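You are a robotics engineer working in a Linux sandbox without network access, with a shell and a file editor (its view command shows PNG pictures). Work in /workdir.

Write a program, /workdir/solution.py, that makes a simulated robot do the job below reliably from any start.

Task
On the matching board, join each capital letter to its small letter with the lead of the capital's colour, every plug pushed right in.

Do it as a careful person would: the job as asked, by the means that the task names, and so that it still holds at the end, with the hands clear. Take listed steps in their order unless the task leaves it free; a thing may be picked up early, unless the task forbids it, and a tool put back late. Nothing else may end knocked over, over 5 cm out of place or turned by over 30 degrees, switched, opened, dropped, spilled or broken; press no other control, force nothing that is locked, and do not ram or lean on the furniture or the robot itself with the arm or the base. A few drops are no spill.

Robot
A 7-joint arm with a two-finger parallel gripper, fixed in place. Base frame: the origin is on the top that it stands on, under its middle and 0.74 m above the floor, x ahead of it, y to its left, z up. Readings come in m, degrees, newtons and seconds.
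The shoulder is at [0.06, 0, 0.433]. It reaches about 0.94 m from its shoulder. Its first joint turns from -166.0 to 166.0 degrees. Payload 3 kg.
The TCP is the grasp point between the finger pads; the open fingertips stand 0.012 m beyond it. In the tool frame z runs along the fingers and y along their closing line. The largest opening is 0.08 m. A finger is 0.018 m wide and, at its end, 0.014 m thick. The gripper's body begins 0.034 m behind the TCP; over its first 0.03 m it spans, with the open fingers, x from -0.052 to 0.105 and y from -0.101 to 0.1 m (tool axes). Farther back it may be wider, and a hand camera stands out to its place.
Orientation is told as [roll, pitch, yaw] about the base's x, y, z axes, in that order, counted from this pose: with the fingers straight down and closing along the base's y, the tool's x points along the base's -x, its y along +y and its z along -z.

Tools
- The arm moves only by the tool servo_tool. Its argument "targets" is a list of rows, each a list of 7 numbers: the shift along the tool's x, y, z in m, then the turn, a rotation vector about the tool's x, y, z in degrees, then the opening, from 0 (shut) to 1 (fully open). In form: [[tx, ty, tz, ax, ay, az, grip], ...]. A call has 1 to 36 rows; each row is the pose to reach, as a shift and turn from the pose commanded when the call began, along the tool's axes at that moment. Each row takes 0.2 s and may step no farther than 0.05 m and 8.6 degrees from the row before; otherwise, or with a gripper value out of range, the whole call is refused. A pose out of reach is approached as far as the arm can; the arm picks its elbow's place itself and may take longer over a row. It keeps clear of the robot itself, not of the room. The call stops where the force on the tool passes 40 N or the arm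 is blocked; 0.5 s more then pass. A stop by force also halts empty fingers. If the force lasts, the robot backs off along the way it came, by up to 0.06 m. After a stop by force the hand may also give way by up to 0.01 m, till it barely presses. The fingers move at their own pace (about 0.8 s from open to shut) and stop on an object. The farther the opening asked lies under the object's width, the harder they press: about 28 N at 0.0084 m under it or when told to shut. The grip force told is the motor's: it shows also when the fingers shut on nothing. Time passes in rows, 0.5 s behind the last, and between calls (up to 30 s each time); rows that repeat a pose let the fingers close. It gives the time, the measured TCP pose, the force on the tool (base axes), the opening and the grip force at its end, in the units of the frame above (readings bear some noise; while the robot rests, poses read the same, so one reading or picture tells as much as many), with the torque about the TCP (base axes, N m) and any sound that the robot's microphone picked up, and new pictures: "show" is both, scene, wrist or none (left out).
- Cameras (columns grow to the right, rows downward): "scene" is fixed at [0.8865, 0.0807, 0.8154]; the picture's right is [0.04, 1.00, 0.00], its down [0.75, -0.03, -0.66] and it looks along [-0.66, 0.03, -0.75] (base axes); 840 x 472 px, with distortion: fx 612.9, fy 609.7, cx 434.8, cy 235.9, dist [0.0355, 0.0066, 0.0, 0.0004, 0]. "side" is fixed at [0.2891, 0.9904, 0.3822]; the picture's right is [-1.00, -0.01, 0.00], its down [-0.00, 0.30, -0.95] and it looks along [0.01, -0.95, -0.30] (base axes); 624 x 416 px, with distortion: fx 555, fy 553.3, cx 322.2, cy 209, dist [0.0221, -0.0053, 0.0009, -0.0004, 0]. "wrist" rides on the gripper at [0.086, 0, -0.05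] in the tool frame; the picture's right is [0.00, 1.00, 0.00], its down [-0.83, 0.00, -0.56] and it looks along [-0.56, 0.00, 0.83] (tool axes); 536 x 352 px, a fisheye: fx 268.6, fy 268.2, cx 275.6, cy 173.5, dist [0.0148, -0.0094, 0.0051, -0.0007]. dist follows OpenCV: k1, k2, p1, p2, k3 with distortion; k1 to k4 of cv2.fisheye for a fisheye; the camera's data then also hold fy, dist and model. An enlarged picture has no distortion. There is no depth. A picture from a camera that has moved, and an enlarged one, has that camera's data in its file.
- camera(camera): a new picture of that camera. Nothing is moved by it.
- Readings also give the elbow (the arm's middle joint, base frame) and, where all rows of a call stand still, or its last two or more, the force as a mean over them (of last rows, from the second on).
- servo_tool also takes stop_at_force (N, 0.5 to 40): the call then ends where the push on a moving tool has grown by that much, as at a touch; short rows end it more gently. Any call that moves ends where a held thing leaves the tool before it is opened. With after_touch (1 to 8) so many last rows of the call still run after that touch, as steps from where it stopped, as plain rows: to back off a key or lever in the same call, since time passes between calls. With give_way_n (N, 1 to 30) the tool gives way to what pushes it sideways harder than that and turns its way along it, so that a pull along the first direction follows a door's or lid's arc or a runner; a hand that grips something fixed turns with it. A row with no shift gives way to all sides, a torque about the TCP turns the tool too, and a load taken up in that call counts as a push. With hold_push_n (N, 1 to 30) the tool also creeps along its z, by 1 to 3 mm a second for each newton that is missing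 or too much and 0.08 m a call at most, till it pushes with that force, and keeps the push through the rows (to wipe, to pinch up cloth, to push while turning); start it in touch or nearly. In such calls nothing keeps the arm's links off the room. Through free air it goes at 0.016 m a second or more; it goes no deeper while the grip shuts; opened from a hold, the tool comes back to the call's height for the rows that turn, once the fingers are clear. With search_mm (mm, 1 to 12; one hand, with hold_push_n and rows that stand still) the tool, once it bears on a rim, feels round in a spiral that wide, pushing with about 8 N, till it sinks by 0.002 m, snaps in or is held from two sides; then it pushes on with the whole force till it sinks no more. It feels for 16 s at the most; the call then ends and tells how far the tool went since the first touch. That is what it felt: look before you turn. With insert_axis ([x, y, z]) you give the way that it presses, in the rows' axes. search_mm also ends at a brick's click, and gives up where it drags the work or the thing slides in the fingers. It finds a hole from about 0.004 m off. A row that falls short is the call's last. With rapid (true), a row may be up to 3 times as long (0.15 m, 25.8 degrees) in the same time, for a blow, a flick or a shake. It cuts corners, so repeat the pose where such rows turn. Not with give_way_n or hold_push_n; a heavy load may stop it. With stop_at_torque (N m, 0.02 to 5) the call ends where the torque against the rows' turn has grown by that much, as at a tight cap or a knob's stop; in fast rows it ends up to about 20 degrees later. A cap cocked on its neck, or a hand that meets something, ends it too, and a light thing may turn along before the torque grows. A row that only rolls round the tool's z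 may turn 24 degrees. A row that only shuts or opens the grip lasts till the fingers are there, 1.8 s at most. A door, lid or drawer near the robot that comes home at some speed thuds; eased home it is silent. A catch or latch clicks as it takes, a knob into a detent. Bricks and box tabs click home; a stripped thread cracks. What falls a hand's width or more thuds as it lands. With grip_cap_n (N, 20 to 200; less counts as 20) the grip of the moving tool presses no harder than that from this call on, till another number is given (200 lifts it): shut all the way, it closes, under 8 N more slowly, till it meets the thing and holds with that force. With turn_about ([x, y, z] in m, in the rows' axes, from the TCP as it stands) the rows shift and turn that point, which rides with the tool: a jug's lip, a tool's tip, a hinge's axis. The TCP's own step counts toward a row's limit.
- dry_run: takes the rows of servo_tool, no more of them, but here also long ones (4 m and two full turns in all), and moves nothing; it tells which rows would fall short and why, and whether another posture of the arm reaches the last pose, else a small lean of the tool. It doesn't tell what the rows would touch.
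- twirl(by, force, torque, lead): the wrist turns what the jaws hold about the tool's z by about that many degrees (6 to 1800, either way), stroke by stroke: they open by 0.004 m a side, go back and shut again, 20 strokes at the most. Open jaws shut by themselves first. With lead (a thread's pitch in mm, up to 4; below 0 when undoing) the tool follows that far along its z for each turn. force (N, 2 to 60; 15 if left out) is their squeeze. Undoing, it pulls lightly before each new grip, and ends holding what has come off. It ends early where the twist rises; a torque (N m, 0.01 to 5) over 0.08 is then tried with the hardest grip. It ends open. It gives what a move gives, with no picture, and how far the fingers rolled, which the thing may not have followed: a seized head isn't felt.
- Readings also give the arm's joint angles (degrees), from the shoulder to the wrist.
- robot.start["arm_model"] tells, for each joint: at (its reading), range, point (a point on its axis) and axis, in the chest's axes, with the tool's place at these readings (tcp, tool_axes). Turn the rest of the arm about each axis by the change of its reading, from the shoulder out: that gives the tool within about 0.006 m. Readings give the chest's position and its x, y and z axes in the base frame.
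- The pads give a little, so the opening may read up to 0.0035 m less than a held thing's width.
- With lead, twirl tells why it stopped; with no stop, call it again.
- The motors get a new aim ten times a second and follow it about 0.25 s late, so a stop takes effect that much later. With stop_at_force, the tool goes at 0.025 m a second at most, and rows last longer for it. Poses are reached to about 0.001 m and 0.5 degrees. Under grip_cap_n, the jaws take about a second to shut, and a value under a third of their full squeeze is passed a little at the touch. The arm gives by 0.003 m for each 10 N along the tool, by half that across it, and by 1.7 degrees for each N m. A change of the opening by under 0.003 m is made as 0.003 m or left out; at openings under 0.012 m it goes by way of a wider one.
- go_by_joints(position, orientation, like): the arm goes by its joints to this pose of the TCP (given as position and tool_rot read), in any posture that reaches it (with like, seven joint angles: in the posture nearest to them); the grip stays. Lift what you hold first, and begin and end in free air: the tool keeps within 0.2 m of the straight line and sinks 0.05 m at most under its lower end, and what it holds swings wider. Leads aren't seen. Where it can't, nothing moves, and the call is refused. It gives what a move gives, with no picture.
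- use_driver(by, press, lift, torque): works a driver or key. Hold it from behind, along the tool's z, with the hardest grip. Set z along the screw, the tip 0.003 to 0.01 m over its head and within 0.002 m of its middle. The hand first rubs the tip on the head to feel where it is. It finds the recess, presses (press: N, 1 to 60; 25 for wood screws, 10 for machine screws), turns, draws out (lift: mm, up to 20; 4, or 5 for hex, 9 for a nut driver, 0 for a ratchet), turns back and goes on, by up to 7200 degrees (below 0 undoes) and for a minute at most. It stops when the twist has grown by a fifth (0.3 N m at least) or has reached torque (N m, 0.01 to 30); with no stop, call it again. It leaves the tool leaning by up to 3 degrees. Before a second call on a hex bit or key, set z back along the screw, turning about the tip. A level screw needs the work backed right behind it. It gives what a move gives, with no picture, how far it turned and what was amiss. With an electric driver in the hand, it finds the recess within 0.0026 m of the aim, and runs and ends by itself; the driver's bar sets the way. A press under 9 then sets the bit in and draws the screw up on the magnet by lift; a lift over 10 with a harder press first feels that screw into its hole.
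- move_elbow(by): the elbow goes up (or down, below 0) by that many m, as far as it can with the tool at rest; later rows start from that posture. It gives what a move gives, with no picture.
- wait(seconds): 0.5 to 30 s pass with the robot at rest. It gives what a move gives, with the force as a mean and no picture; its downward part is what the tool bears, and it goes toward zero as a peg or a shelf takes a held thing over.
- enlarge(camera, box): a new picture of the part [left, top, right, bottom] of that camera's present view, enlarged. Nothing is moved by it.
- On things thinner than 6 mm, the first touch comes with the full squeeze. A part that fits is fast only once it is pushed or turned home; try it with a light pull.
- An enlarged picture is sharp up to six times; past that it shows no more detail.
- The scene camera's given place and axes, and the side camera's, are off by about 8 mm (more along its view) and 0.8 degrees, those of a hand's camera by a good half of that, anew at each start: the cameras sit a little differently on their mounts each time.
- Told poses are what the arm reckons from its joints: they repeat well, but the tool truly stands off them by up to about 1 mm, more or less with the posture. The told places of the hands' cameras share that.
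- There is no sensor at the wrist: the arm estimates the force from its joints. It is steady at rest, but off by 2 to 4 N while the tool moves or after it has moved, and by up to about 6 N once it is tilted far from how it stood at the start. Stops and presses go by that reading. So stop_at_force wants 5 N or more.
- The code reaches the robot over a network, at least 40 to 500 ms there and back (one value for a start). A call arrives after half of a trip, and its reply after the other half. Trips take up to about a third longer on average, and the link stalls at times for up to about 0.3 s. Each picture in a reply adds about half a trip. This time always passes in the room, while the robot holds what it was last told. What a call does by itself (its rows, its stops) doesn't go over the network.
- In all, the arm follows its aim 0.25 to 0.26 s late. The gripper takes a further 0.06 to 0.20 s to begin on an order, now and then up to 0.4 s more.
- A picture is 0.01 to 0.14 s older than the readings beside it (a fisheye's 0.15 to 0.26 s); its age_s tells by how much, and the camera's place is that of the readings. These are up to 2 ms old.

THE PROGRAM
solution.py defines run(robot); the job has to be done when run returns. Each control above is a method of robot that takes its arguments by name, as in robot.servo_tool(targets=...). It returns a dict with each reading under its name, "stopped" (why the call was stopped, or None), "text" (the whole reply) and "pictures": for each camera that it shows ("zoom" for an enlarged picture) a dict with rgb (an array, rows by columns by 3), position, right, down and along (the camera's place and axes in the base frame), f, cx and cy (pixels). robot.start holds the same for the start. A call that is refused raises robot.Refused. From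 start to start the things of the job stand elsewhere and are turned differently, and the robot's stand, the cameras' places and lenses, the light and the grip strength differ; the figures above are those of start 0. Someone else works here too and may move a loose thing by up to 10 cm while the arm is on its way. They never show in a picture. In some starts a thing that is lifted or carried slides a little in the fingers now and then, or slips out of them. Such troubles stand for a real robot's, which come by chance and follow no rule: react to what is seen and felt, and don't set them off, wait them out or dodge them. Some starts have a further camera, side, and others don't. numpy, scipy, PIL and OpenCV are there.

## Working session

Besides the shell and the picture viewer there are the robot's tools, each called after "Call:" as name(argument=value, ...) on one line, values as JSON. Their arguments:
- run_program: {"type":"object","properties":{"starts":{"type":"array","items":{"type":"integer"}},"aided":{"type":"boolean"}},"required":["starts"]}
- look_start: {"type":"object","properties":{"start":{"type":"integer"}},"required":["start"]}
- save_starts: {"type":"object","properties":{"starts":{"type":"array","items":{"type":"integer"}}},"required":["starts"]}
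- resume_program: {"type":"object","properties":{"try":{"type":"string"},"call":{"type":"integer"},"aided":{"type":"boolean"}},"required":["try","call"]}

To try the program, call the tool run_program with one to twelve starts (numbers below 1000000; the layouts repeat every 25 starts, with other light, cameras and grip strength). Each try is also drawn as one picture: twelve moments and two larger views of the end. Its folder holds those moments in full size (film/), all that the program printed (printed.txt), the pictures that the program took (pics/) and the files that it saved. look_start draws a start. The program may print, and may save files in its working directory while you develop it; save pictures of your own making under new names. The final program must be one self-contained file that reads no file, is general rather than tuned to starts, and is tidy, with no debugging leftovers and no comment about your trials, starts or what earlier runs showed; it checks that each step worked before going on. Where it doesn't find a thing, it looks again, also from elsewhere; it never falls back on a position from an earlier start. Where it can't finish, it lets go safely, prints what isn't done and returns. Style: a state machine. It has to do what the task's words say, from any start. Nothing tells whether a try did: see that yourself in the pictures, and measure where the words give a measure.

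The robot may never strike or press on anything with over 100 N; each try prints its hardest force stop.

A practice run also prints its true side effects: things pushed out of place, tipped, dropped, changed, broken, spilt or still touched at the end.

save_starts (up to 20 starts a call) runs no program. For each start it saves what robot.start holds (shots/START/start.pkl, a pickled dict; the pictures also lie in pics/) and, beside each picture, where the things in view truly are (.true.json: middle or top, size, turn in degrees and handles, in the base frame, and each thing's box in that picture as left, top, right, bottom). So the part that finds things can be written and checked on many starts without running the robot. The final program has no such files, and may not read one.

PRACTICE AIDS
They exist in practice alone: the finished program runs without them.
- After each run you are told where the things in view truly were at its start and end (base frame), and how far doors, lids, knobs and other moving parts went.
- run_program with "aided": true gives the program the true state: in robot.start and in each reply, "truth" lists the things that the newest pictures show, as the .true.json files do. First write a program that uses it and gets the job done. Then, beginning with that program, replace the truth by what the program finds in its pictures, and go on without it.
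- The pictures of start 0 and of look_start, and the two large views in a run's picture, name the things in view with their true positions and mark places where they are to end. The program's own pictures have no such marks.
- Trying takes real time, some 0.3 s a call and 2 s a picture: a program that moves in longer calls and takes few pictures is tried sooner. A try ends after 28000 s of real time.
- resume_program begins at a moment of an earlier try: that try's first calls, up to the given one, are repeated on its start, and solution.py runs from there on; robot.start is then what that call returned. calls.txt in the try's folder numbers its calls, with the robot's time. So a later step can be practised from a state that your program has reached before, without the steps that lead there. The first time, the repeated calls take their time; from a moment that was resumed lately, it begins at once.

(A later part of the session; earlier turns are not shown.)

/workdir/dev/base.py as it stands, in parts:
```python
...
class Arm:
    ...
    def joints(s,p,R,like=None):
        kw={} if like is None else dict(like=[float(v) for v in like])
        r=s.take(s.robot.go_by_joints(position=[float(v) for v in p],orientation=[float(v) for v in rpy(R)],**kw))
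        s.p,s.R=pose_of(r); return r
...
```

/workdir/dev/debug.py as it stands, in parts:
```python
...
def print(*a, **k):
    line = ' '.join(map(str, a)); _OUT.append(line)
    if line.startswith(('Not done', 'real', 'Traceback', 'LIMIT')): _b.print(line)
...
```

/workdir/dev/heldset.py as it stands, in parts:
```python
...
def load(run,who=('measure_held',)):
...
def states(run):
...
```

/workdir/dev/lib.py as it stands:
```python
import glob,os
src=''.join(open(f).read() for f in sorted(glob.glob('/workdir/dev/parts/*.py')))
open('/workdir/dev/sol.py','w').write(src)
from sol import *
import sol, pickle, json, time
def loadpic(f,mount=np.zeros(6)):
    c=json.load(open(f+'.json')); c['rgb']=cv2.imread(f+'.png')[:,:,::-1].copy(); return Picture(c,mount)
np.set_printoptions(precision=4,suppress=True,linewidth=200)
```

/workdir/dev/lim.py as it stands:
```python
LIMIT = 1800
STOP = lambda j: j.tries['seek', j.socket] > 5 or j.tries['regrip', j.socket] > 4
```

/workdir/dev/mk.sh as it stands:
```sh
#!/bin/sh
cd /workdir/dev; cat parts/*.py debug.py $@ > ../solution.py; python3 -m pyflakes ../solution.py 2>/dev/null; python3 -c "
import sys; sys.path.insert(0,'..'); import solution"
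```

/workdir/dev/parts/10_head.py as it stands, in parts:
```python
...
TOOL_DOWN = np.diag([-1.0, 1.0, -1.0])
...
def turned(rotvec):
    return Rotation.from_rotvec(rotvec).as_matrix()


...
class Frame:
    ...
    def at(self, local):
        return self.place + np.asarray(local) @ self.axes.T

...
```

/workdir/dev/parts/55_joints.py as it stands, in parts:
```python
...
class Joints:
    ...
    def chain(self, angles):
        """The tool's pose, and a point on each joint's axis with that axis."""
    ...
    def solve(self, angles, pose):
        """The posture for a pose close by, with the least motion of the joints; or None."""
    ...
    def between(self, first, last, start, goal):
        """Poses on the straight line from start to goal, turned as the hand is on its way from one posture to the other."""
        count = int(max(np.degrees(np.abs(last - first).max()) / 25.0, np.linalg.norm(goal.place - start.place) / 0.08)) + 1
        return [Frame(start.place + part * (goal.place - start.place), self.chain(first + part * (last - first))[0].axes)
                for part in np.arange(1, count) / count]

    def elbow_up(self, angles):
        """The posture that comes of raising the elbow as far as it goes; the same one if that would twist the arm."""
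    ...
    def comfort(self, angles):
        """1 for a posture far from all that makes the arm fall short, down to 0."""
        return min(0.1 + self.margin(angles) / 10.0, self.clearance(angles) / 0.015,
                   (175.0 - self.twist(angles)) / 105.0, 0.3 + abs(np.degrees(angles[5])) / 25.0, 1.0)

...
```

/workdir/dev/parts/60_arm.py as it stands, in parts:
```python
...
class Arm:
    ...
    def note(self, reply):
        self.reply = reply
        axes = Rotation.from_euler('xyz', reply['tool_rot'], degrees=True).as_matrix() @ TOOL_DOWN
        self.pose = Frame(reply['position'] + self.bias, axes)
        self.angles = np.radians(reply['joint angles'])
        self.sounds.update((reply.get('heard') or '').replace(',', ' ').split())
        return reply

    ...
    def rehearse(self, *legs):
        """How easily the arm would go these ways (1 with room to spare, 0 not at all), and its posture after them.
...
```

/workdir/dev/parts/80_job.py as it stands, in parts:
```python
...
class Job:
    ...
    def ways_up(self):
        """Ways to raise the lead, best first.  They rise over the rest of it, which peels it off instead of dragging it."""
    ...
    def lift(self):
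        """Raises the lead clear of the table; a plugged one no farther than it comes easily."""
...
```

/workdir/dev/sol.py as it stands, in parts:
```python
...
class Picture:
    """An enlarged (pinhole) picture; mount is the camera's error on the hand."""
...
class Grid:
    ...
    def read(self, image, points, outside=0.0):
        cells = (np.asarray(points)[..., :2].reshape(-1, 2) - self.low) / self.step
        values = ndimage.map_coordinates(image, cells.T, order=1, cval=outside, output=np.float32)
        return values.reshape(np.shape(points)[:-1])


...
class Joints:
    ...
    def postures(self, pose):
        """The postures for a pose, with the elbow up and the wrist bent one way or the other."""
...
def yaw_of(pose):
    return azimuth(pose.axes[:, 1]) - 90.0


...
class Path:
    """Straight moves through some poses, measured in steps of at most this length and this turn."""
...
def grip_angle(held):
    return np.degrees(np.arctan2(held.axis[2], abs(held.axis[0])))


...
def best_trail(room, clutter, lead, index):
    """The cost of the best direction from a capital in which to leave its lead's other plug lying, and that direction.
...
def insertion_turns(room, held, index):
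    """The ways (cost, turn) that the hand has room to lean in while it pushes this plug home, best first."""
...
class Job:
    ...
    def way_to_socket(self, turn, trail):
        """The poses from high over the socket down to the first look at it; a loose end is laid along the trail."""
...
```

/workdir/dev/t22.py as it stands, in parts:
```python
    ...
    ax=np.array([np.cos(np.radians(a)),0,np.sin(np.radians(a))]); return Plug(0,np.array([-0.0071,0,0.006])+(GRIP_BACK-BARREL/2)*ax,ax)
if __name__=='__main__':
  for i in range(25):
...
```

```bash
cd /workdir/dev/parts; sed -n 301,700p 80_job.py
```

```text
        arm, anchor = self.arm, self.anchor
        self.slack = TAUT
        if anchor is not None and self.grasp.by_cord:
            self.slack = max(np.linalg.norm(level(arm.pose.place - anchor)), 0.17)
        ways = self.ways_up()
        if not ways:
            return self.set_down
        if anchor is None:
            arm.follow(ways[0], step=0.015)
        elif not arm.feel(ways[0], 7.0):
            self.slack = max(np.linalg.norm(arm.pose.place - anchor - (BARREL + RELIEF) * UP) - 0.03, 0.17)
        if not self.holding():
            return self.let_go
        return self.carry if self.fit else self.relay

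    def way_to_socket(self, turn, trail):
        """The poses from high over the socket down to the first look at it; a loose end is laid along the trail."""
        hover, anchor = upright(self.held, self.board, self.socket, turn, HOVER), self.anchor
        if anchor is not None:
            outward = unit(level(hover.axes[:, 0]))
            return [self.aloft(replace(hover, place=(anchor + hover.place) / 2 + 0.06 * outward)),
                    hover.shifted(0.06 * outward + 0.04 * UP), hover.shifted(0.04 * outward), hover]
        poses = []
        for distance, height in ((0.3, HANG_HEIGHT), (0.29, 0.3), (0.18, 0.245), (0.08, 0.19)):
            place = level(hover.place + distance * trail, height)
            yaw = wrap(yaw_of(hover) - bearing(place) - 180.0)
            pose = Frame(place, turned(-np.radians(max(yaw - 10.0, 0.0)) * UP) @ hover.axes)
            poses.append(lifted(pose.shifted(unit(level(pose.axes[:, 0])) * 0.07 * min(distance / 0.29, 1.0))))
        return [*poses, hover]

    def carry(self):
        """Brings the plug upright over its socket."""
        arm, best = self.arm, (np.inf, None, None, None)
        trail = best_trail(self.room, self.clutter, self.lead, self.socket)[1] if self.anchor is None else None
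        for cost, turn in insertion_turns(self.room, self.held, self.socket):
            down = self.way_to_socket(turn, trail)
            if cost < best[0] and all(down):
                path, ease = arm.route([], [*down, upright(self.held, self.board, self.socket, turn, -PIN)], self.aloft)
                if path is not None and cost + 2.0 * (1.0 - ease) ** 2 < best[0]:
                    best = cost + 2.0 * (1.0 - ease) ** 2, turn, path, down
        _, turn, path, down = best
        if path is None:
            return self.relay
        arrived = arm.take(path, step=0.025) and self.holds_barrel() and arm.follow(down[1:], step=0.025, rest=2)
        self.turn, self.misses = turn, 0
        return self.align if arrived and self.holds_barrel() else self.relay

    def over_socket(self, height):
        return upright(self.held, self.board, self.socket, self.turn, height)

    def tip_height(self):
        return self.board.local(self.arm.pose.at(self.held.tip))[2]

    def toward_hand(self):
        return self.board.axes @ heading(self.turn - 90.0)

    def align(self):
        """Measures socket and plug with the same camera, and sets the pin just over the hole.

        The plug comes in level from the front, so that its barrel pushes hanging cords aside, not down.
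        """
        arm, index = self.arm, self.socket
        high = arm.look(self.board.at(SOCKETS[index] + lattice((-0.085, 0.085), (-0.015, 0.06), 0.0)))
        if not self.palette.tiles_fit(high, self.board, self.capitals):
            return self.regain_board
        sightings = sight_sockets(high, self.board, self.empty_sockets(), 0.006)
        sightings = sightings or sight_sockets(high, self.board, self.empty_sockets(), 0.016)
        self.room.board = fit_board(sightings, self.board, 0.005)
        if arm.sounds['pop'] > self.pops and self.anchor is not None and not self.spent(('pop', self.socket), 1):
            return self.check_anchor
        if not self.measure_held() or not self.has_room():
            return self.relay
        front = self.over_socket(0.007).shifted(0.025 * self.toward_hand())
        if not arm.feel([front.shifted(0.045 * UP), front, self.over_socket(0.007)]):
            return self.relay
        arm.follow([arm.pose])
        low = arm.look(square(self.board.socket(index), 0.025))
        self.room.board = fit_board(sightings + sight_sockets(low, self.board, [index], 0.004), self.board, 0.005)
        leads = [lead for lead, capital in enumerate(self.capitals) if capital != index]
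        self.obstacle = cord_on_socket(self.board, index, [(picture, [self.palette.mask(picture, lead) for lead in leads])
                                                           for picture in (high, low)])
        return self.enter if self.obstacle is None or self.spent(('sweep', index), 4) else self.sweep

    def check_anchor(self):
        """After the sound of a plug coming out: if it was this lead's, the plug in the hand goes there instead."""
        index = next(k for k, lead in self.room.seated.items() if lead == self.lead)
        if not is_empty(self.board, index, self.view(self.look_at_socket(index))):
            return self.align
        self.pops += 1
        self.home.discard(index)
        del self.room.seated[index]
        self.socket = self.capitals[self.lead]
        self.arm.follow([self.aloft(self.arm.pose)], step=0.015)
        return self.carry

    def sweep(self):
        """Pushes a cord off the socket with the pin, as far as there is room; every second time to the other side."""
        arm, (place, way) = self.arm, self.obstacle
        if self.tries['sweep', self.socket] % 2 == 0:
            way = -way
        hand = np.concatenate([BODY, finger_points(2 * PLUG_RADIUS)])
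        start = self.over_socket(0.0006).shifted(place - 0.007 * way)
        ends = [start.shifted(length * way) for length in np.arange(0.015, 0.041, 0.005)]
        end = next((pose for pose in reversed(ends) if self.room.clearance(pose.at(hand)) > 0.002), ends[0])
        if arm.feel([start.shifted(0.011 * UP), start.shifted(0.003 * UP)]):
            arm.settle(start, 0.0004)
            arm.feel([end], 8.0, 0.003)
        arm.feel([arm.pose.shifted(0.025 * UP)], 15.0)
        arm.follow([self.over_socket(HOVER)], step=0.015, rest=2)
        return self.align if self.holds_barrel() else self.relay

    def has_room(self):
        return self.turn in [turn for _, turn in insertion_turns(self.room, self.held, self.socket)]

    def regain_board(self):
        """Looks for the board from higher up, with the plug in the hand."""
        arm = self.arm
        if self.spent(('regain', self.socket), 4):
            return self.relay
        pose = self.aloft(replace(arm.pose, axes=hand_axes(yaw_of(arm.pose), 0.0)))
        if pose is None or not arm.follow([arm.pose.shifted(0.05 * UP), pose], step=0.025, rest=2):
            return self.relay
        return self.carry if self.track_board(arm.look(square(self.board.place, 0.26))) else self.relay

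    def enter(self):
        """Lets the pin down into the hole; where it meets the rim instead, it is tried a little to one side."""
        arm = self.arm
        if not self.measure_held() or self.misses == len(PROBES):
            return self.relay
        aside = self.toward_hand() * PROBES[self.misses]
        arm.settle(self.over_socket(0.003).shifted(aside), 0.00025)
        if not arm.feel([self.over_socket(-0.0045).shifted(aside)], 5.0, 0.0008) and self.tip_height() < -0.0009:
            arm.feel([self.over_socket(-0.0055).shifted(aside)], 10.0, 0.0008)
        return self.push if self.tip_height() < -0.0023 else self.withdraw

    def withdraw(self):
        self.misses += 1
        self.arm.follow([self.arm.pose.shifted((0.012 - self.tip_height()) * UP)], step=0.005, rest=2)
        return self.enter

    def bear_down(self, depth, force):
        """Pushes straight down until the force or the depth is reached, and eases off.  True if a plug snapped in."""
        arm, snaps = self.arm, self.arm.sounds['snap']
        goal = arm.pose.shifted(-depth * self.board.axes[:, 2])
        if arm.feel([goal], force, 0.002):
            arm.follow([arm.pose.shifted(arm.pose.place - goal.place)])
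        return arm.sounds['snap'] > snaps

    def push(self):
        """Pushes the plug in, as far as the fingers' hold on its barrel allows; one that is aslant is first set straight."""
        arm, straight = self.arm, straightened(self.held, self.socket)
        if np.linalg.norm(self.held.tip - straight.tip) > 0.0005:
            arm.feel([arm.pose.shifted(arm.pose.axes @ (self.held.tip - straight.tip) - 0.002 * UP)], 14.0, 0.001)
            self.held = straight
        self.snaps = arm.sounds['snap']
        self.proud = 0.0 if self.bear_down(self.tip_height() + PIN + 0.007, 18.0) else 0.006
        self.presses = 0
        return self.release if self.tip_height() < -0.0055 else self.withdraw

    def over_rim(self, height):
        """The pose in which the fingers' lowest corners are this high over the barrel of a plug that is home."""
        axes = self.over_socket(0.0).axes
        return Frame(self.board.socket(self.socket) + (BARREL + height) * self.board.axes[:, 2] - axes @ CORNER, axes)

    def release(self):
        """Opens the fingers, raises them beside the cord and sees how far in the plug is."""
        index = self.socket
        self.arm.grip(0.024)
        self.arm.follow([self.over_rim(0.008)], step=0.004, rest=2)
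        picture = self.look_at_socket(index)
        seen = standing_height(self.board, index, self.view(picture))
        self.proud = self.proud if seen is None else max(seen, 0.0)
        if self.proud > HOME:
            masks = [self.palette.mask(picture, lead) for lead in range(len(self.capitals)) if lead != self.lead]
            pinched = seen is not None and not self.tries['inspect', index] and cord_under(self.board, index, picture, masks)
            if self.presses < 3 and not (pinched and self.tries['pull', index] < 2):
                return self.press
            if not self.spent(('pull', index), 4):
                self.obstacle = (np.zeros(3), -self.toward_hand()) if pinched else None
                return self.pull_out
        else:
            self.home.add(index)
        self.room.seated[index] = self.lead
        return self.leave

    def look_at_socket(self, index):
        return self.arm.look(self.board.socket(index) + lattice((-0.015, 0.015), (-0.015, 0.015), (-0.004, 0.05)))

    def press(self):
        """Shuts the fingers on the cord's sleeve, so that they bear on the barrel's rim, and presses the plug home."""
        self.presses += 1
        self.arm.settle(self.over_rim(self.proud + 0.002), 0.0006)
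        self.arm.grip(0.0)
        if self.arm.gap < 0.002:
            self.arm.grip(0.024)
            return self.leave
        snapped = self.bear_down(self.proud + 0.016, 35.0)
        self.proud = 0.0 if snapped else (self.arm.pose.place - self.over_rim(0.0015).place)[2]
        return self.release

    def pull_out(self):
        """Takes a plug that won't go home by its barrel, and draws it out for a new start."""
        arm, self.held, self.misses = self.arm, gripped(self.lead), 0
        arm.settle(self.over_socket(self.proud - PIN), 0.0006)
        arm.grip(0.0)
        low, pops = arm.pose, arm.sounds['pop']
        drawn = arm.feel([self.over_socket(0.012)], 30.0, 0.002)
        self.pops += arm.sounds['pop'] - pops
        stuck = arm.sounds['snap'] > self.snaps and arm.sounds['pop'] == pops      # then the board has come up with it
        if stuck or not (drawn and self.holds_barrel() and self.measure_held()):
            arm.feel([low], 15.0, 0.002)
            return self.release
        if self.obstacle is not None:
            return self.sweep
        arm.follow([self.over_socket(HOVER)], step=0.015, rest=2)
        return self.align

    def leave(self):
        """Draws the open fingers back from the plug."""
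        arm, self.held = self.arm, None
        arm.feel([arm.pose.shifted(-0.03 * arm.pose.axes[:, 2])], 15.0)
        arm.follow([arm.pose.shifted(-0.06 * arm.pose.axes[:, 2])], step=0.02, rest=0)
        return self.overlook

    def relay(self):
        """Lays the lead down where there is room to take its plug the right way."""
        arm, held, anchor = self.arm, self.held, self.anchor
        if not self.holding():
            return self.let_go
        hand = np.concatenate([BODY, finger_points(0.03)])
        lean = np.clip(grip_angle(held) * np.sign(held.axis[0]), -30.0, PICK_LEAN)
        steps = [(0.05, 0.16)] if anchor is not None else [(0.29, 0.3), (0.14, 0.14)]
        up, best = [top for top in [self.aloft(arm.pose)] if top and top.place[2] > arm.pose.place[2] + 0.05], (np.inf, None, None)
        for cost, middle, way in berths(self.room, self.clutter, self.lead, self.grasp.plug.middle, anchor)[:200]:
            if cost > best[0]:
                break
            yaw = azimuth(way) + (180.0 if held.axis[0] > 0 else 0.0)
            pose = pinch(middle - way * (0.05 if self.grasp.by_cord else 0.005), yaw, lean, 0.0)
            high = [lifted(Frame(level(pose.place - back * way, height), hand_axes(yaw, min(lean, 20.0)))) for back, height in steps]
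            down = [self.aloft(high[0]), *high, pose.shifted(0.05 * UP - 0.03 * way), pose.shifted(0.02 * UP), pose]
            if all(down) and min(self.room.clearance(low.at(hand)) for low in down[-3:]) > 0.005:
                path, ease = arm.route(up, down, self.aloft)
                cost += 3.0 * (1.0 - ease) ** 2 + 2.0 * sum(pose.near(other, 0.04, 181.0) for other in self.tried)
                if path is not None and cost < best[0]:
                    best = cost, path, down
        _, path, down = best
        if path is not None and arm.take(path, 0.025) and self.holding() and arm.follow(down[1:-2], 0.025):
            if arm.feel(down[-2:-1], 12.0):
                arm.feel(down[-1:], 6.0, 0.003)
            return self.let_go
        if anchor is None and self.holding() and not self.spent(('unwind', self.socket), 2) and arm.unwind(HANG_HEIGHT + 0.06):
            return self.relay
        return self.set_down

    def set_down(self):
        """Takes what the hand still holds back to where it lay, or else straight down, till it touches something."""
        arm, down = self.arm, self.grasp.approach
        if self.holding() and arm.pose.place[2] > 0.06:
            path, _ = arm.route([], [lifted(down[0], 0.2), *down])
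            if path is not None and arm.take(path, 0.025):
                arm.feel(down, 8.0)
        for _ in range(3):
            if self.holding() and arm.pose.place[2] > 0.03:
                arm.feel([replace(arm.pose, place=level(arm.pose.place, 0.02))], 6.0)
        return self.let_go

    def let_go(self):
        self.arm.grip(max(self.arm.gap + 0.012, 0.02))
        self.held = None
        return self.back_off

    def back_off(self):
        """Takes the empty hand up out of the way."""
        self.arm.feel([Grasp(self.arm.pose, 0, 0, None, False).approach[0]], 20.0)
        return self.overlook

    def inspect(self):
        """Looks at the plugs from the front.  One that is gone is sought again; if one was heard to come loose,
        those that seem to stand out are pressed again."""
        seated = self.room.seated
        heights, empty = {index: [] for index in seated}, Counter()
        self.arm.opening = WIDEST
        for turn in (-25.0, 25.0):
            doubted = [index for index in seated if min(heights[index], default=1.0) > HOME]
            if doubted and self.arm.travel(viewpoint(self.board.place, 0.3, azimuth(self.board.axes[:, 1]) + turn, -16.0)):
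                for index in doubted:
                    view = self.view(self.look_at_socket(index), seated[index])
                    height = standing_height(self.board, index, view)
                    heights[index] += [] if height is None else [height]
                    empty[index] += is_empty(self.board, index, view)
        for index in sorted(seated, key=lambda k: -empty[k]):
            loosened = self.arm.sounds['pop'] > self.pops
            gone = empty[index] > (0 if loosened else 1)
            if (gone or loosened and min(heights[index], default=1.0) > HOME) and not self.spent(('inspect', index), 2):
                self.home.discard(index)
                self.lead, self.socket = seated.pop(index), index
                self.pops += gone and loosened
                return self.overlook if gone else self.revisit
        return self.finish

    def revisit(self):
        """Brings the open fingers back to a plug that may stand out."""
        arm, self.held = self.arm, gripped(self.lead)
        self.presses, self.proud, arm.opening = 0, 0.006, 0.024
        for _, self.turn in insertion_turns(self.room, self.held, self.socket)[:1]:
            self.grasp = Grasp(self.over_socket(-PIN), arm.opening, 0.0, self.held, False)
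            pose = self.over_rim(0.012)
            if arm.travel(pose.shifted(-0.12 * pose.axes[:, 2])) and arm.feel([pose], 12.0):
                return self.release
        self.room.seated[self.socket] = self.lead
        return self.leave

    def finish(self):
        """Takes the hand clear and tells what isn't done."""
        self.arm.opening = WIDEST
        self.arm.follow([lifted(self.arm.pose, TRAVEL_HEIGHT + 0.1)])
        if not self.capitals:
            print('Not done: the matching board was not found.')
        for lead, sockets in enumerate(zip(self.capitals, self.smalls)):
            for letter, index in zip((LETTERS[lead], LETTERS[lead].lower()), sockets):
                if index not in self.home:
                    print(f'Not done: no plug is pushed home at {letter}.')


def run(robot):
    Job(robot).run()
```

```bash
cd /workdir/dev; cat t32.py heldset.py resume.py y2.py y3.py; nproc; ls ../runs | tail -30
```

```text
from heldset import *
import sys
for run in sys.argv[1:]:
    out=[]
    for e,j,rest in states(run):
        if e['state']=='carry' and j.held is not None:
            a=j.arm; t0=time.time()
            j.rest=j.nearby.grid.points(0.0)[j.nearby.leads[j.lead]].mean(0) if j.nearby.leads[j.lead].any() else a.pose.place
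            c,trail=best_trail(j.room,j.clutter,j.lead,j.socket) if j.anchor is None else (0,None)
            best=0
            for cost,turn in insertion_turns(j.room,j.held,j.socket)[:3]:
                down=j.way_to_socket(turn,trail); home=upright(j.held,j.board,j.socket,turn,-PIN)
                path,ease=j.lift_off([*down,home]); best=max(best,ease)
                if best>0.8: break
            out.append('%s:%.2f%s'%('ABCDcadb'[j.socket],best,'' if trail is None else '(az%.0f c%.1f)'%(azimuth(trail),c)))
    print(run,*out)
from lib import *
import glob,os
names=['pink','yellow','green','blue']
def hand_of(pic):
    A=Rotation.from_matrix(np.column_stack([pic['right'],pic['down'],pic['along']])).as_matrix()@EYE.axes.T
    return Frame(np.array(pic['position'])-A@EYE.place,A)
def unplain(o):
    if isinstance(o,tuple) and len(o)==3 and isinstance(o[0],str) and o[0]=='obj':
        x=object.__new__(getattr(sol,o[1])); x.__dict__.update(unplain(o[2])); return x
    if isinstance(o,Counter): return o
    if isinstance(o,dict): return {k:unplain(v) for k,v in o.items()}
    if isinstance(o,list): return [unplain(v) for v in o]
    return o
def load(run,who=('measure_held',)):
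    L=pickle.load(open('/workdir/runs/%s/log.pkl'%run,'rb'))
    fs=sorted(glob.glob('/workdir/runs/%s/pics/*_zoom.png'%run),key=lambda f:int(os.path.basename(f).split('_')[0]))
    fs=iter(fs); out=[]; job=None
    for e in L:
        if e['who']=='state': job=e['job']
        if 'pic' not in e: continue
        f=next(fs)
        if who is None or e['who'] in who:
            e=dict(e,file=f,job=unplain(pickle.loads(job)),hand=hand_of(e['pic']))
            e['picture']=Picture(dict(e['pic'],rgb=cv2.imread(f)[:,:,::-1].copy()),e['mount']); out.append(e)
    return out
def true_plug(e,p):
    T=[t for t in e['truth'] or [] if t['name']==names[e['lead']]+' plug']
    return min(T,key=lambda t:np.linalg.norm(p.at(0.012)-t['centre'])) if T else None
def uncl(d):
    if not d: return None
    c = object.__new__(Clutter); low, step, shape = d['grid']
    c.grid = Grid(low, low + (np.array(shape) - 0.5) * step, step)
    c.leads = [np.unpackbits(m)[:shape[0] * shape[1]].reshape(shape).astype(bool) for m in d['leads']]; c.plugs = unplain(d['plugs'])
    return c
class FakeRobot:
    def __init__(s,start): s.start=start
def states(run):
    L=pickle.load(open('/workdir/runs/%s/log.pkl'%run,'rb'))
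    start=next(e['start'] for e in L if e['who']=='start')
    for k,e in enumerate(L):
        if e['who']!='state': continue
        j=Job(FakeRobot(start)); j.__dict__.update(unplain(pickle.loads(e['job'])))
        j.arm.mount,j.arm.bias,j.arm.opening=e['arm']; j.arm.angles=e['angles']; j.arm.pose=Frame(*e['pose'])
        j.clutter,j.nearby=uncl(e['clutter']),uncl(e['nearby'])
        if j.nearby: j.plugs=[p for p in j.nearby.plugs if p.lead==j.lead]
        yield e,j,L[k+1:]


# ---- development only: go on from a logged state.  Needs FROM = (run, call)
def _unplain(o):
    if isinstance(o, tuple) and len(o) == 3 and isinstance(o[0], str) and o[0] == 'obj':
        x = object.__new__(globals()[o[1]]); x.__dict__.update(_unplain(o[2])); return x
    if isinstance(o, Counter): return o
    if isinstance(o, dict): return {k: _unplain(v) for k, v in o.items()}
    if isinstance(o, list): return [_unplain(v) for v in o]
    return o
def _uncl(d):
    if not d: return None
    c = object.__new__(Clutter); low, step, shape = d['grid']
    c.grid = Grid(low, low + (np.array(shape) - 0.5) * step, step)
    c.leads = [np.unpackbits(m)[:shape[0] * shape[1]].reshape(shape).astype(bool) for m in d['leads']]; c.plugs = _unplain(d['plugs'])
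    return c
def run(robot):
    global RESUME
    name, call = FROM[:2]
    log = _pk.load(open('/workdir/runs/%s/log.pkl' % name, 'rb'))
    first = next((e['start'] for e in log if e['who'] == 'start'), None) or _pk.load(open('/workdir/shots/%s/start.pkl' % name.split('start')[1], 'rb'))
    e = [e for e in log if e['who'] == 'state' and e['n'] == call and (len(FROM) < 3 or e['state'] == FROM[2])][-1]
    now = {k: v for k, v in robot.start.items() if k != 'pictures'}
    if 'joint angles' not in now: now = {k: v for k, v in robot.wait(seconds=0.5).items() if k != 'pictures'}; call += 1
    robot.start.update(first); robot.start.update({k: v for k, v in now.items() if not k.startswith('chest')})
    spy = _Spy(robot); spy.n = call; spy.clock = now['clock']; spy.truth = now.get('truth')
    job = Job(spy)
    job.__dict__.update(_unplain(_pk.loads(e['job'])))
    job.arm.mount, job.arm.bias, job.arm.opening = e['arm']; job.arm.note(robot.start)
    job.clutter, job.nearby = _uncl(e['clutter']), _uncl(e['nearby'])
    if job.nearby: job.plugs = [p for p in job.nearby.plugs if p.lead == job.lead]
    RESUME = lambda j: (globals().get('PREP') or (lambda j: None))(j) or getattr(j, e['state'])
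    job.run()
FROM = ('022_start25', 205)
LIMIT = 520
def PREP(j):
    j.home = {2, 3}; j.room.seated.pop(0, None); j.presses = 3; j.rest = j.arm.pose.place
    j.grasp = Grasp(j.arm.pose, 0.02, 0, Plug(0, np.array([0.35, -0.15, 0.006]), heading(0)), False)
    return j.release
FROM = ('024_start56', 238)
LIMIT = 1
def PREP(j):
    def carry():
        arm = j.arm; n = 0
        def shot():
            nonlocal n
            _b.print(n, arm.pose.place, '%.0f' % yaw_of(arm.pose), '%.3f' % np.linalg.norm(arm.pose.place - j.anchor - 0.04 * UP), arm.sounds, arm.reply['wrist_force'], np.degrees(arm.angles).round())
            cv2.imwrite('c%02d.jpg' % n, arm.robot.camera(camera='scene')['pictures']['scene']['rgb'][:, :, ::-1]); n += 1
        shot()
        p = arm.pose; toward = unit(level(j.anchor - p.place))
        for z, lean, d in ((0.17, 50, 0.0), (0.31, 55, 0.085)):
            arm.follow([Frame(level(p.place + d * toward, z), hand_axes(yaw_of(p), lean))], 0.025); shot()
        down = j.way_to_socket(0, None); down[0].place[2] = 0.33
        path, ease = arm.route([arm.pose], down)
        P = Path([arm.pose, *path], 0.025, 7.5)
        for k, pose in enumerate(P.at(np.linspace(0, P.steps, 4)[1:])):
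            arm.follow([pose], 0.025, rest=0); shot()
    return carry
2
018_start1
018_start6
019_start1
020_start1
021_start0
021_start1
021_start6
021_start9
022_start25
022_start27
022_start28
022_start29
022_start31
022_start35
023_start25
024_start52
024_start53
024_start54
024_start55
024_start56
024_start62
024_start63
024_start66
024_start67
024_start68
024_start69
024_start74
025_start56
026_start56
027_start56
```

```bash
cd /workdir/dev; cat > t32.py <<'EOF'
from heldset import *
import sys
class Kin:
    """kinematic stand-in"""
    class Refused(Exception): pass
    def __init__(s, j):
        s.j=j; s.J=j.arm.joints; s.q=j.arm.angles.copy(); s.pose=s.J.chain(s.q)[0]; s.gap=0.0115; s.low=1; s.short=0; s.t=0; s.track=[]
        j.arm.bias=j.arm.pose.place-s.pose.place; j.arm.robot=s; j.arm.note(s.reply())
    def reply(s, stopped=None):
        return dict(position=s.pose.place.copy(), tool_rot=Rotation.from_matrix(s.pose.axes@TOOL_DOWN.T).as_euler('xyz',degrees=True), stopped=stopped, finger_gap=s.gap, **{'joint angles':np.degrees(s.q)})
    def servo_tool(s, targets, **k):
        p0=s.pose
        assert len(targets)<=36
        for r in targets:
            p=Frame(p0.at(r[:3]), p0.axes@turned(np.radians(r[3:6]))); s.t+=0.2
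            q=s.J.solve(s.q,p)
            if q is None: s.short+=1; return s.reply()
            s.q=q; s.pose=p; s.low=min(s.low,s.J.comfort(q)); s.track.append(p)
        return s.reply()
    def move_elbow(s, by): s.q=s.J.elbow_up(s.q); return s.reply()
    def go_by_joints(s, position, orientation, like):
        s.q=np.radians(like); s.pose=s.J.chain(s.q)[0]; s.short+=100; return s.reply()
if __name__=='__main__':
  for run in sys.argv[1:]:
    out=[]; prev=None
    for e,j,rest in states(run):
        if e['state'] in('carry','relay') and j.held is not None and prev=='take':
            k=Kin(j); t0=time.time(); j.fit=e['state']=='carry'
            s=j.lift(); top=j.arm.pose; l1=k.low; sh=k.short
            s2=s(); 
            out.append('%s:%s %s z%.2f dip%.0f c%.2f>%s c%.2f%s t%.0f/%.0fs'%(e['n'],'ABCDcadb'[j.socket],s.__name__,top.place[2],np.degrees(np.arcsin(-top.axes[2,2])),l1,s2.__name__,k.low,' SHORT%d/%d'%(sh,k.short) if k.short else '',k.t,time.time()-t0))
        prev=e['state']
    print(run,*out,sep='\n   ')
EOF
./mk.sh lim.py; cat lib.py | head -20; (python3 t32.py 024_start5{2,3,4,5,6} 024_start62 > /tmp/a.txt 2>&1 & python3 t32.py 024_start6{3,6,7,8,9} 024_start74 > /tmp/b.txt 2>&1; wait); cat /tmp/a.txt /tmp/b.txt
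```

```text
import glob,os
src=''.join(open(f).read() for f in sorted(glob.glob('/workdir/dev/parts/*.py')))
open('/workdir/dev/sol.py','w').write(src)
from sol import *
import sol, pickle, json, time
def loadpic(f,mount=np.zeros(6)):
    c=json.load(open(f+'.json')); c['rgb']=cv2.imread(f+'.png')[:,:,::-1].copy(); return Picture(c,mount)
np.set_printoptions(precision=4,suppress=True,linewidth=200)
024_start52
   38:D carry z0.52 dip40 c1.00>align c1.00 t18/0s
   85:C carry z0.52 dip40 c1.00>align c1.00 t20/0s
   129:A relay z0.52 dip30 c0.91>let_go c0.91 t22/1s
   187:B carry z0.52 dip65 c0.98>align c0.98 t20/0s
   218:A relay z0.52 dip45 c1.00>let_go c1.00 t21/1s
   247:A carry z0.52 dip65 c1.00>align c1.00 t17/0s
024_start53
   39:D carry z0.52 dip40 c1.00>align c1.00 t19/0s
   88:C carry z0.52 dip65 c0.81>relay c0.81 t9/0s
   138:A relay z0.52 dip30 c0.10>let_go c0.10 t22/1s
   155:A carry z0.10 dip40 c0.10>relay c0.10 SHORT1/1 t2/0s
   183:A relay z0.52 dip70 c1.00>let_go c0.65 t23/1s
   212:A relay z0.52 dip70 c1.00>let_go c0.37 t23/1s
   256:A carry z0.52 dip40 c1.00>align c1.00 t19/0s
   304:B carry z0.52 dip40 c1.00>relay c1.00 t8/0s
   353:b relay z0.30 dip60 c0.98>let_go c0.85 t23/0s
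   381:b relay z0.22 dip55 c0.97>let_go c0.97 t20/0s
   398:b relay z0.30 dip40 c1.00>let_go c1.00 t20/0s
   411:b relay z0.30 dip40 c1.00>let_go c1.00 t20/0s
   441:a carry z0.15 dip40 c0.28>align c0.28 t20/0s
   490:c carry z0.30 dip65 c1.00>align c0.93 t23/0s
   537:d carry z0.30 dip40 c1.00>align c1.00 t23/0s
024_start54
   38:D carry z0.52 dip40 c1.00>align c1.00 t19/0s
   84:C carry z0.52 dip40 c1.00>align c1.00 t19/0s
   137:A relay z0.52 dip30 c0.37>let_go c0.37 t21/1s
   154:A relay z0.52 dip45 c0.40>let_go c0.40 t22/2s
   170:A carry z0.52 dip45 c1.00>align c1.00 t20/0s
   219:B carry z0.52 dip45 c0.98>relay c0.98 t9/0s
   266:b relay z0.30 dip60 c1.00>let_go c0.84 t21/0s
   284:b relay z0.30 dip40 c0.78>let_go c0.78 t22/0s
   318:b relay z0.30 dip55 c1.00>let_go c1.00 t20/0s
   353:a carry z0.30 dip30 c0.93>align c0.93 t19/0s
   400:c carry z0.30 dip40 c1.00>align c1.00 t22/0s
   447:d carry z0.30 dip40 c1.00>align c1.00 t23/0s
   494:b carry z0.30 dip40 c1.00>align c1.00 t20/0s
024_start55
   37:D relay z0.52 dip90 c0.54>let_go c0.54 t25/1s
   55:D carry z0.52 dip40 c1.00>align c1.00 t17/0s
   103:A relay z0.52 dip30 c0.68>let_go c0.68 t25/1s
   123:A carry z0.52 dip30 c0.59>align c0.59 t25/0s
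   171:C carry z0.52 dip40 c1.00>align c1.00 t20/0s
   247:B relay z0.52 dip45 c1.00>let_go c0.82 t24/1s
   278:B carry z0.52 dip40 c1.00>align c1.00 t20/0s
   327:b carry z0.25 dip90 c-0.01>align c-0.01 t18/0s
   353:b carry z0.30 dip30 c0.86>align c0.86 t21/0s
   405:c carry z0.30 dip30 c0.16>align c0.16 t24/0s
   453:a carry z0.30 dip30 c0.48>align c0.48 t18/0s
   504:d carry z0.30 dip30 c1.00>align c1.00 t24/0s
024_start56
   40:D carry z0.52 dip30 c1.00>align c1.00 t20/0s
   91:A carry z0.52 dip30 c1.00>align c1.00 t25/0s
   141:C carry z0.52 dip40 c1.00>align c1.00 t18/0s
   189:B carry z0.52 dip40 c1.00>align c1.00 t19/0s
   238:b carry z0.30 dip90 c0.96>align c0.96 t20/0s
   284:c relay z0.30 dip75 c1.00>let_go c0.66 t23/0s
   317:c carry z0.30 dip40 c1.00>align c0.94 t22/0s
   361:a relay z0.31 dip55 c1.00>let_go c1.00 t21/0s
   374:a carry z0.30 dip65 c1.00>align c0.87 t20/0s
   419:d carry z0.27 dip90 c-0.09>align c-0.09 t24/0s
024_start62
   40:D carry z0.52 dip40 c1.00>align c1.00 t17/0s
   84:B carry z0.52 dip45 c1.00>align c1.00 t18/0s
   129:C carry z0.52 dip65 c1.00>align c1.00 t19/0s
   176:A carry z0.52 dip30 c1.00>align c0.81 t19/0s
   224:a relay z0.30 dip45 c0.58>let_go c0.55 t21/0s
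   260:a carry z0.32 dip30 c0.49>align c0.49 t19/0s
   332:c carry z0.30 dip40 c1.00>align c1.00 t23/0s
   394:b carry z0.30 dip65 c1.00>align c1.00 t23/0s
   441:d carry z0.30 dip40 c1.00>align c1.00 t23/0s
Traceback (most recent call last):
  File "/workdir/dev/t32.py", line 1, in <module>
    from heldset import *
  File "/workdir/dev/heldset.py", line 1, in <module>
    from lib import *
  File "/workdir/dev/lib.py", line 6, in <module>
    def loadpic(f,mount=np.zeros(6)):
                        ^^
NameError: name 'np' is not defined
```

```bash
cd /workdir/dev; cat > lib.py <<'EOF'
import glob,os,sys,types
src=''.join(open(f).read() for f in sorted(glob.glob('/workdir/dev/parts/*.py')))
if not os.path.exists('/workdir/dev/sol.py') or open('/workdir/dev/sol.py').read()!=src:
    open('/workdir/dev/sol.tmp%d'%os.getpid(),'w').write(src); os.replace('/workdir/dev/sol.tmp%d'%os.getpid(),'/workdir/dev/sol.py')
from sol import *
import sol, pickle, json, time
def loadpic(f,mount=np.zeros(6)):
    c=json.load(open(f+'.json')); c['rgb']=cv2.imread(f+'.png')[:,:,::-1].copy(); return Picture(c,mount)
np.set_printoptions(precision=4,suppress=True,linewidth=200)
EOF
cat > t37.py <<'EOF'
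from t32 import *
def D(q): return None if q is None else np.degrees(q).round().astype(int)
run,n=sys.argv[1],int(sys.argv[2])
for e,j,rest in states(run):
    if e['n']==n and e['state'] in('carry','relay'):
        k=Kin(j); j.fit=e['state']=='carry'; a=j.arm
        print('start',a.pose.place,yaw_of(a.pose),D(a.angles),'anchor',j.anchor,'held',grip_angle(j.held))
        for w in j.ways_up():
            r=a.rehearse(w); print('  way',[p.place.round(2) for p in w],'%.2f'%r[0],D(r[1]))
        j.lift(); print('top',a.pose.place,yaw_of(a.pose),D(a.angles))
        trail = best_trail(j.room, j.clutter, j.lead, j.socket)[1] if j.anchor is None else None
        for cost,turn in insertion_turns(j.room,j.held,j.socket)[:2]:
            down=j.way_to_socket(turn,trail); print(turn,'down',[p and p.place.round(2) for p in down], yaw_of(down[0]))
            first=a.rehearse([])[1]
            for last in a.joints.postures(down[0]):
                path=[*map(j.aloft,a.joints.between(first,last,a.pose,down[0])),down[0]]
                print('  last',D(last),all(path) and a.rehearse(path,down[1:])[0])
                if all(path):
                    q=a.joints.elbow_up(a.angles); P=Path([a.pose,*path,*down[1:]],0.1,20)
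                    for p in P.at(np.arange(1.0,P.steps)):
                        q=a.joints.solve(q,p)
                        print('     ',p.place.round(2),D(q),q is not None and '%.2f'%a.joints.comfort(q))
                        if q is None: break
EOF
python3 t37.py 024_start53 88; python3 t37.py 024_start53 304 | head -50
```

```text
start [ 0.4216 -0.1626  0.0405] -249.66842824576568 [   9   41  -17  141 -120   41    9] anchor None held 50.39731761933844
  way [array([ 0.41, -0.15,  0.09]), array([ 0.38, -0.14,  0.15]), array([ 0.38, -0.14,  0.33]), array([ 0.38, -0.14,  0.52])] 1.00 [ -51  -24   23  126    6  102 -133]
  way [array([ 0.41, -0.15,  0.09]), array([ 0.38, -0.14,  0.15]), array([ 0.38, -0.14,  0.33]), array([ 0.38, -0.14,  0.52])] 1.00 [ -43   -9   19  115    1  119 -118]
  way [array([ 0.41, -0.15,  0.09]), array([ 0.38, -0.14,  0.15]), array([ 0.38, -0.14,  0.33]), array([ 0.38, -0.14,  0.52])] 1.00 [ -40    1   16  108    0  131 -106]
  way [array([ 0.41, -0.15,  0.09]), array([ 0.38, -0.14,  0.15]), array([ 0.38, -0.14,  0.33]), array([ 0.38, -0.14,  0.52])] 0.58 [ -64  -47   30  141   22   83 -155]
  way [array([ 0.41, -0.15,  0.09]), array([ 0.4 , -0.15,  0.15]), array([ 0.44, -0.16,  0.33]), array([ 0.45, -0.17,  0.52])] 1.00 [-15 -38   3 152 -56  49 -90]
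top [ 0.3755 -0.1358  0.52  ] -256.32818855551534 [ -30  -22    6  126    1  101 -126]
0 down [array([0.08, 0.43, 0.52]), array([0.08, 0.42, 0.3 ]), array([0.14, 0.36, 0.24]), array([0.2 , 0.3 , 0.19]), array([0.24, 0.25, 0.15])] -191.81735886500127
  last [  71  -23    0  134   40   78 -108] 0.0
      [ 0.34 -0.05  0.52] [ -15  -35    2  136    5  102 -127] 1.00
      [0.32 0.05 0.52] [  -8  -40    8  140   15  101 -127] 0.94
      [0.3  0.15 0.52] [  -2  -41   15  140   24  101 -125] 0.11
      [0.26 0.24 0.52] [   5  -43   22  141   34  100 -122] -0.76
      [0.18 0.3  0.52] [  12  -46   27  142   44  100 -121] -1.99
      [0.11 0.37 0.52] [  18  -42   35  138   53   99 -122] -1.19
      [0.08 0.43 0.49] [  18  -32   45  135   57   92 -123] 1.00
      [0.08 0.42 0.39] [  16  -25   53  143   60   78 -131] 1.00
      [0.09 0.41 0.29] [   9  -10   64  148   58   60 -138] 1.00
      [0.15 0.35 0.24] [   2   -1   60  153   51   53 -147] 1.00
      [0.21 0.29 0.18] [  -4   13   52  155   35   43 -151] 1.00
-5 down [array([0.08, 0.42, 0.52]), array([0.08, 0.41, 0.3 ]), array([0.14, 0.35, 0.24]), array([0.2 , 0.3 , 0.19]), array([0.24, 0.25, 0.15])] -196.81732116836957
  last [  71  -26    1  137   41   75 -104] 0.0
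      [ 0.34 -0.05  0.52] [ -16  -36    2  137    5  101 -127] 1.00
      [0.33 0.05 0.52] [  -8  -40    8  139   15  100 -126] 1.00
      [0.31 0.15 0.52] [  -2  -41   15  140   25   99 -124] 0.29
      [0.26 0.24 0.52] [   4  -43   22  141   35   98 -120] -0.74
      [0.19 0.3  0.52] [  12  -46   27  142   44   98 -119] -2.18
      [0.11 0.36 0.52] [  19  -46   33  141   54   99 -119] -2.29
      [0.08 0.42 0.49] [  19  -36   43  137   60   92 -120] 0.08
      [0.08 0.42 0.39] [  17  -30   52  146   64   79 -129] 1.00
      [0.09 0.41 0.29] [   9  -15   64  150   65   61 -137] 1.00
      [0.15 0.35 0.24] [   1   -5   62  155   57   54 -147] 1.00
      [0.2  0.29 0.18] [  -8   12   56  157   40   42 -151] 1.00
start [ 0.2907 -0.2439  0.0399] -123.5094518653591 [-53  41  -9 136  64  56   0] anchor None held 49.13210217434971
  way [array([ 0.28, -0.26,  0.09]), array([ 0.26, -0.31,  0.15]), array([ 0.26, -0.31,  0.33]), array([ 0.26, -0.31,  0.52])] 1.00 [-68 -17  -9 127  33 104  46]
  way [array([ 0.28, -0.26,  0.09]), array([ 0.26, -0.31,  0.15]), array([ 0.26, -0.31,  0.33]), array([ 0.26, -0.31,  0.52])] 1.00 [-38 -19 -17 123  -4 101  61]
  way [array([ 0.28, -0.26,  0.09]), array([ 0.26, -0.31,  0.15]), array([ 0.26, -0.31,  0.33]), array([ 0.26, -0.31,  0.52])] 1.00 [-43  -5 -14 111   0 119  49]
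  way [array([ 0.28, -0.26,  0.09]), array([ 0.26, -0.31,  0.15]), array([ 0.26, -0.31,  0.33]), array([ 0.26, -0.31,  0.52])] 1.00 [-47   5 -10 103   0 132  40]
  way [array([ 0.28, -0.26,  0.09]), array([ 0.26, -0.31,  0.15]), array([ 0.26, -0.31,  0.33]), array([ 0.26, -0.31,  0.52])] 0.00 [-19 -42 -30 139 -20  80  85]
top [ 0.2562 -0.306   0.52  ] -123.50945186535901 [-53 -18 -22 128  31 102  49]
0 down [array([0.15, 0.4 , 0.52]), array([0.16, 0.4 , 0.3 ]), array([0.2 , 0.31, 0.24]), array([0.23, 0.23, 0.19]), array([0.26, 0.17, 0.15])] -178.5581543772808
  last [  62  -15   -1  125   34   94 -125] 0.0
      [ 0.25 -0.25  0.52] [-77 -22   2 132  31 110  26] 1.00
      [ 0.24 -0.2   0.52] [-73 -29   2 136  28 113   9] 1.00
      [ 0.23 -0.15  0.52] [-68 -36   2 141  25 116  -6] 1.00
      [ 0.25 -0.11  0.52] [-60 -38   3 143  26 117 -19] 1.00
      [ 0.28 -0.07  0.52] [-52 -39   7 143  29 116 -31] 1.00
      [0.31 0.   0.52] [-43 -40  12 143  34 114 -40] 1.00
      [0.31 0.09 0.52] [-33 -43  18 144  41 113 -49] 1.00
      [0.3  0.17 0.52] [-24 -45  24 144  47 112 -58] 0.72
      [0.26 0.23 0.52] [-16 -47  27 144  51 112 -69] -0.89
      [0.22 0.26 0.52] [ -9 -47  29 144  52 112 -82] -1.66
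      [0.19 0.28 0.52] [ -2 -47  31 142  51 112 -95] -2.02
      [0.17 0.31 0.52] [   3  -42   33  139   50  111 -109] -0.85
      [0.16 0.35 0.52] [   6  -35   38  133   49  108 -123] 1.00
      [0.15 0.4  0.52] [   8  -24   44  124   45  104 -134] 1.00
      [0.15 0.4  0.43] [   7  -19   50  132   44   92 -141] 1.00
      [0.16 0.4  0.33] [   4   -6   58  139   41   74 -143] 1.00
      [0.18 0.34 0.27] [   1    0   56  147   36   65 -150] 1.00
      [0.22 0.26 0.21] [  -5    5   50  153   28   58 -158] 1.00
      [0.25 0.19 0.16] [ -10   14   40  156   14   50 -161] 1.00
-5 down [array([0.15, 0.4 , 0.52]), array([0.16, 0.39, 0.3 ]), array([0.2 , 0.3 , 0.24]), array([0.23, 0.23, 0.19]), array([0.26, 0.16, 0.15])] -183.5581405562709
  last [  61  -19   -1  128   35   91 -122] 0.0
      [ 0.25 -0.25  0.52] [-77 -22   2 132  31 110  26] 1.00
      [ 0.24 -0.2   0.52] [-73 -29   2 137  28 113   9] 1.00
      [ 0.23 -0.15  0.52] [-68 -36   1 141  25 116  -6] 1.00
      [ 0.26 -0.12  0.52] [-60 -37   4 142  27 116 -19] 1.00
      [ 0.29 -0.07  0.52] [-52 -38   7 143  30 115 -31] 1.00
      [0.32 0.   0.52] [-43 -40  12 143  35 113 -40] 1.00
      [0.32 0.1  0.52] [-33 -43  19 144  43 112 -49] 1.00
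      [0.3  0.18 0.52] [-24 -45  25 144  49 111 -58] 0.73
      [0.26 0.24 0.52] [-16 -47  28 144  53 111 -68] -1.03
      [0.22 0.27 0.52] [ -9 -48  30 144  53 111 -82] -1.89
      [0.19 0.29 0.52] [ -3 -47  31 143  53 111 -95] -2.19
      [0.17 0.31 0.52] [   3  -44   33  140   52  111 -110] -1.42
      [0.16 0.35 0.52] [   6  -36   38  134   50  108 -123] 0.79
      [0.15 0.4  0.51] [   7  -27   44  127   48  102 -135] 1.00
      [0.15 0.39 0.41] [   6  -21   51  137   48   89 -141] 1.00
      [0.16 0.39 0.31] [   1   -6   61  143   45   69 -144] 1.00
      [0.19 0.32 0.25] [  -4   -3   57  151   40   63 -153] 1.00
      [0.23 0.24 0.2 ] [ -10    6   51  156   29   54 -158] 1.00
      [0.26 0.17 0.15] [ -15   17   39  156   11   47 -160] 1.00
```

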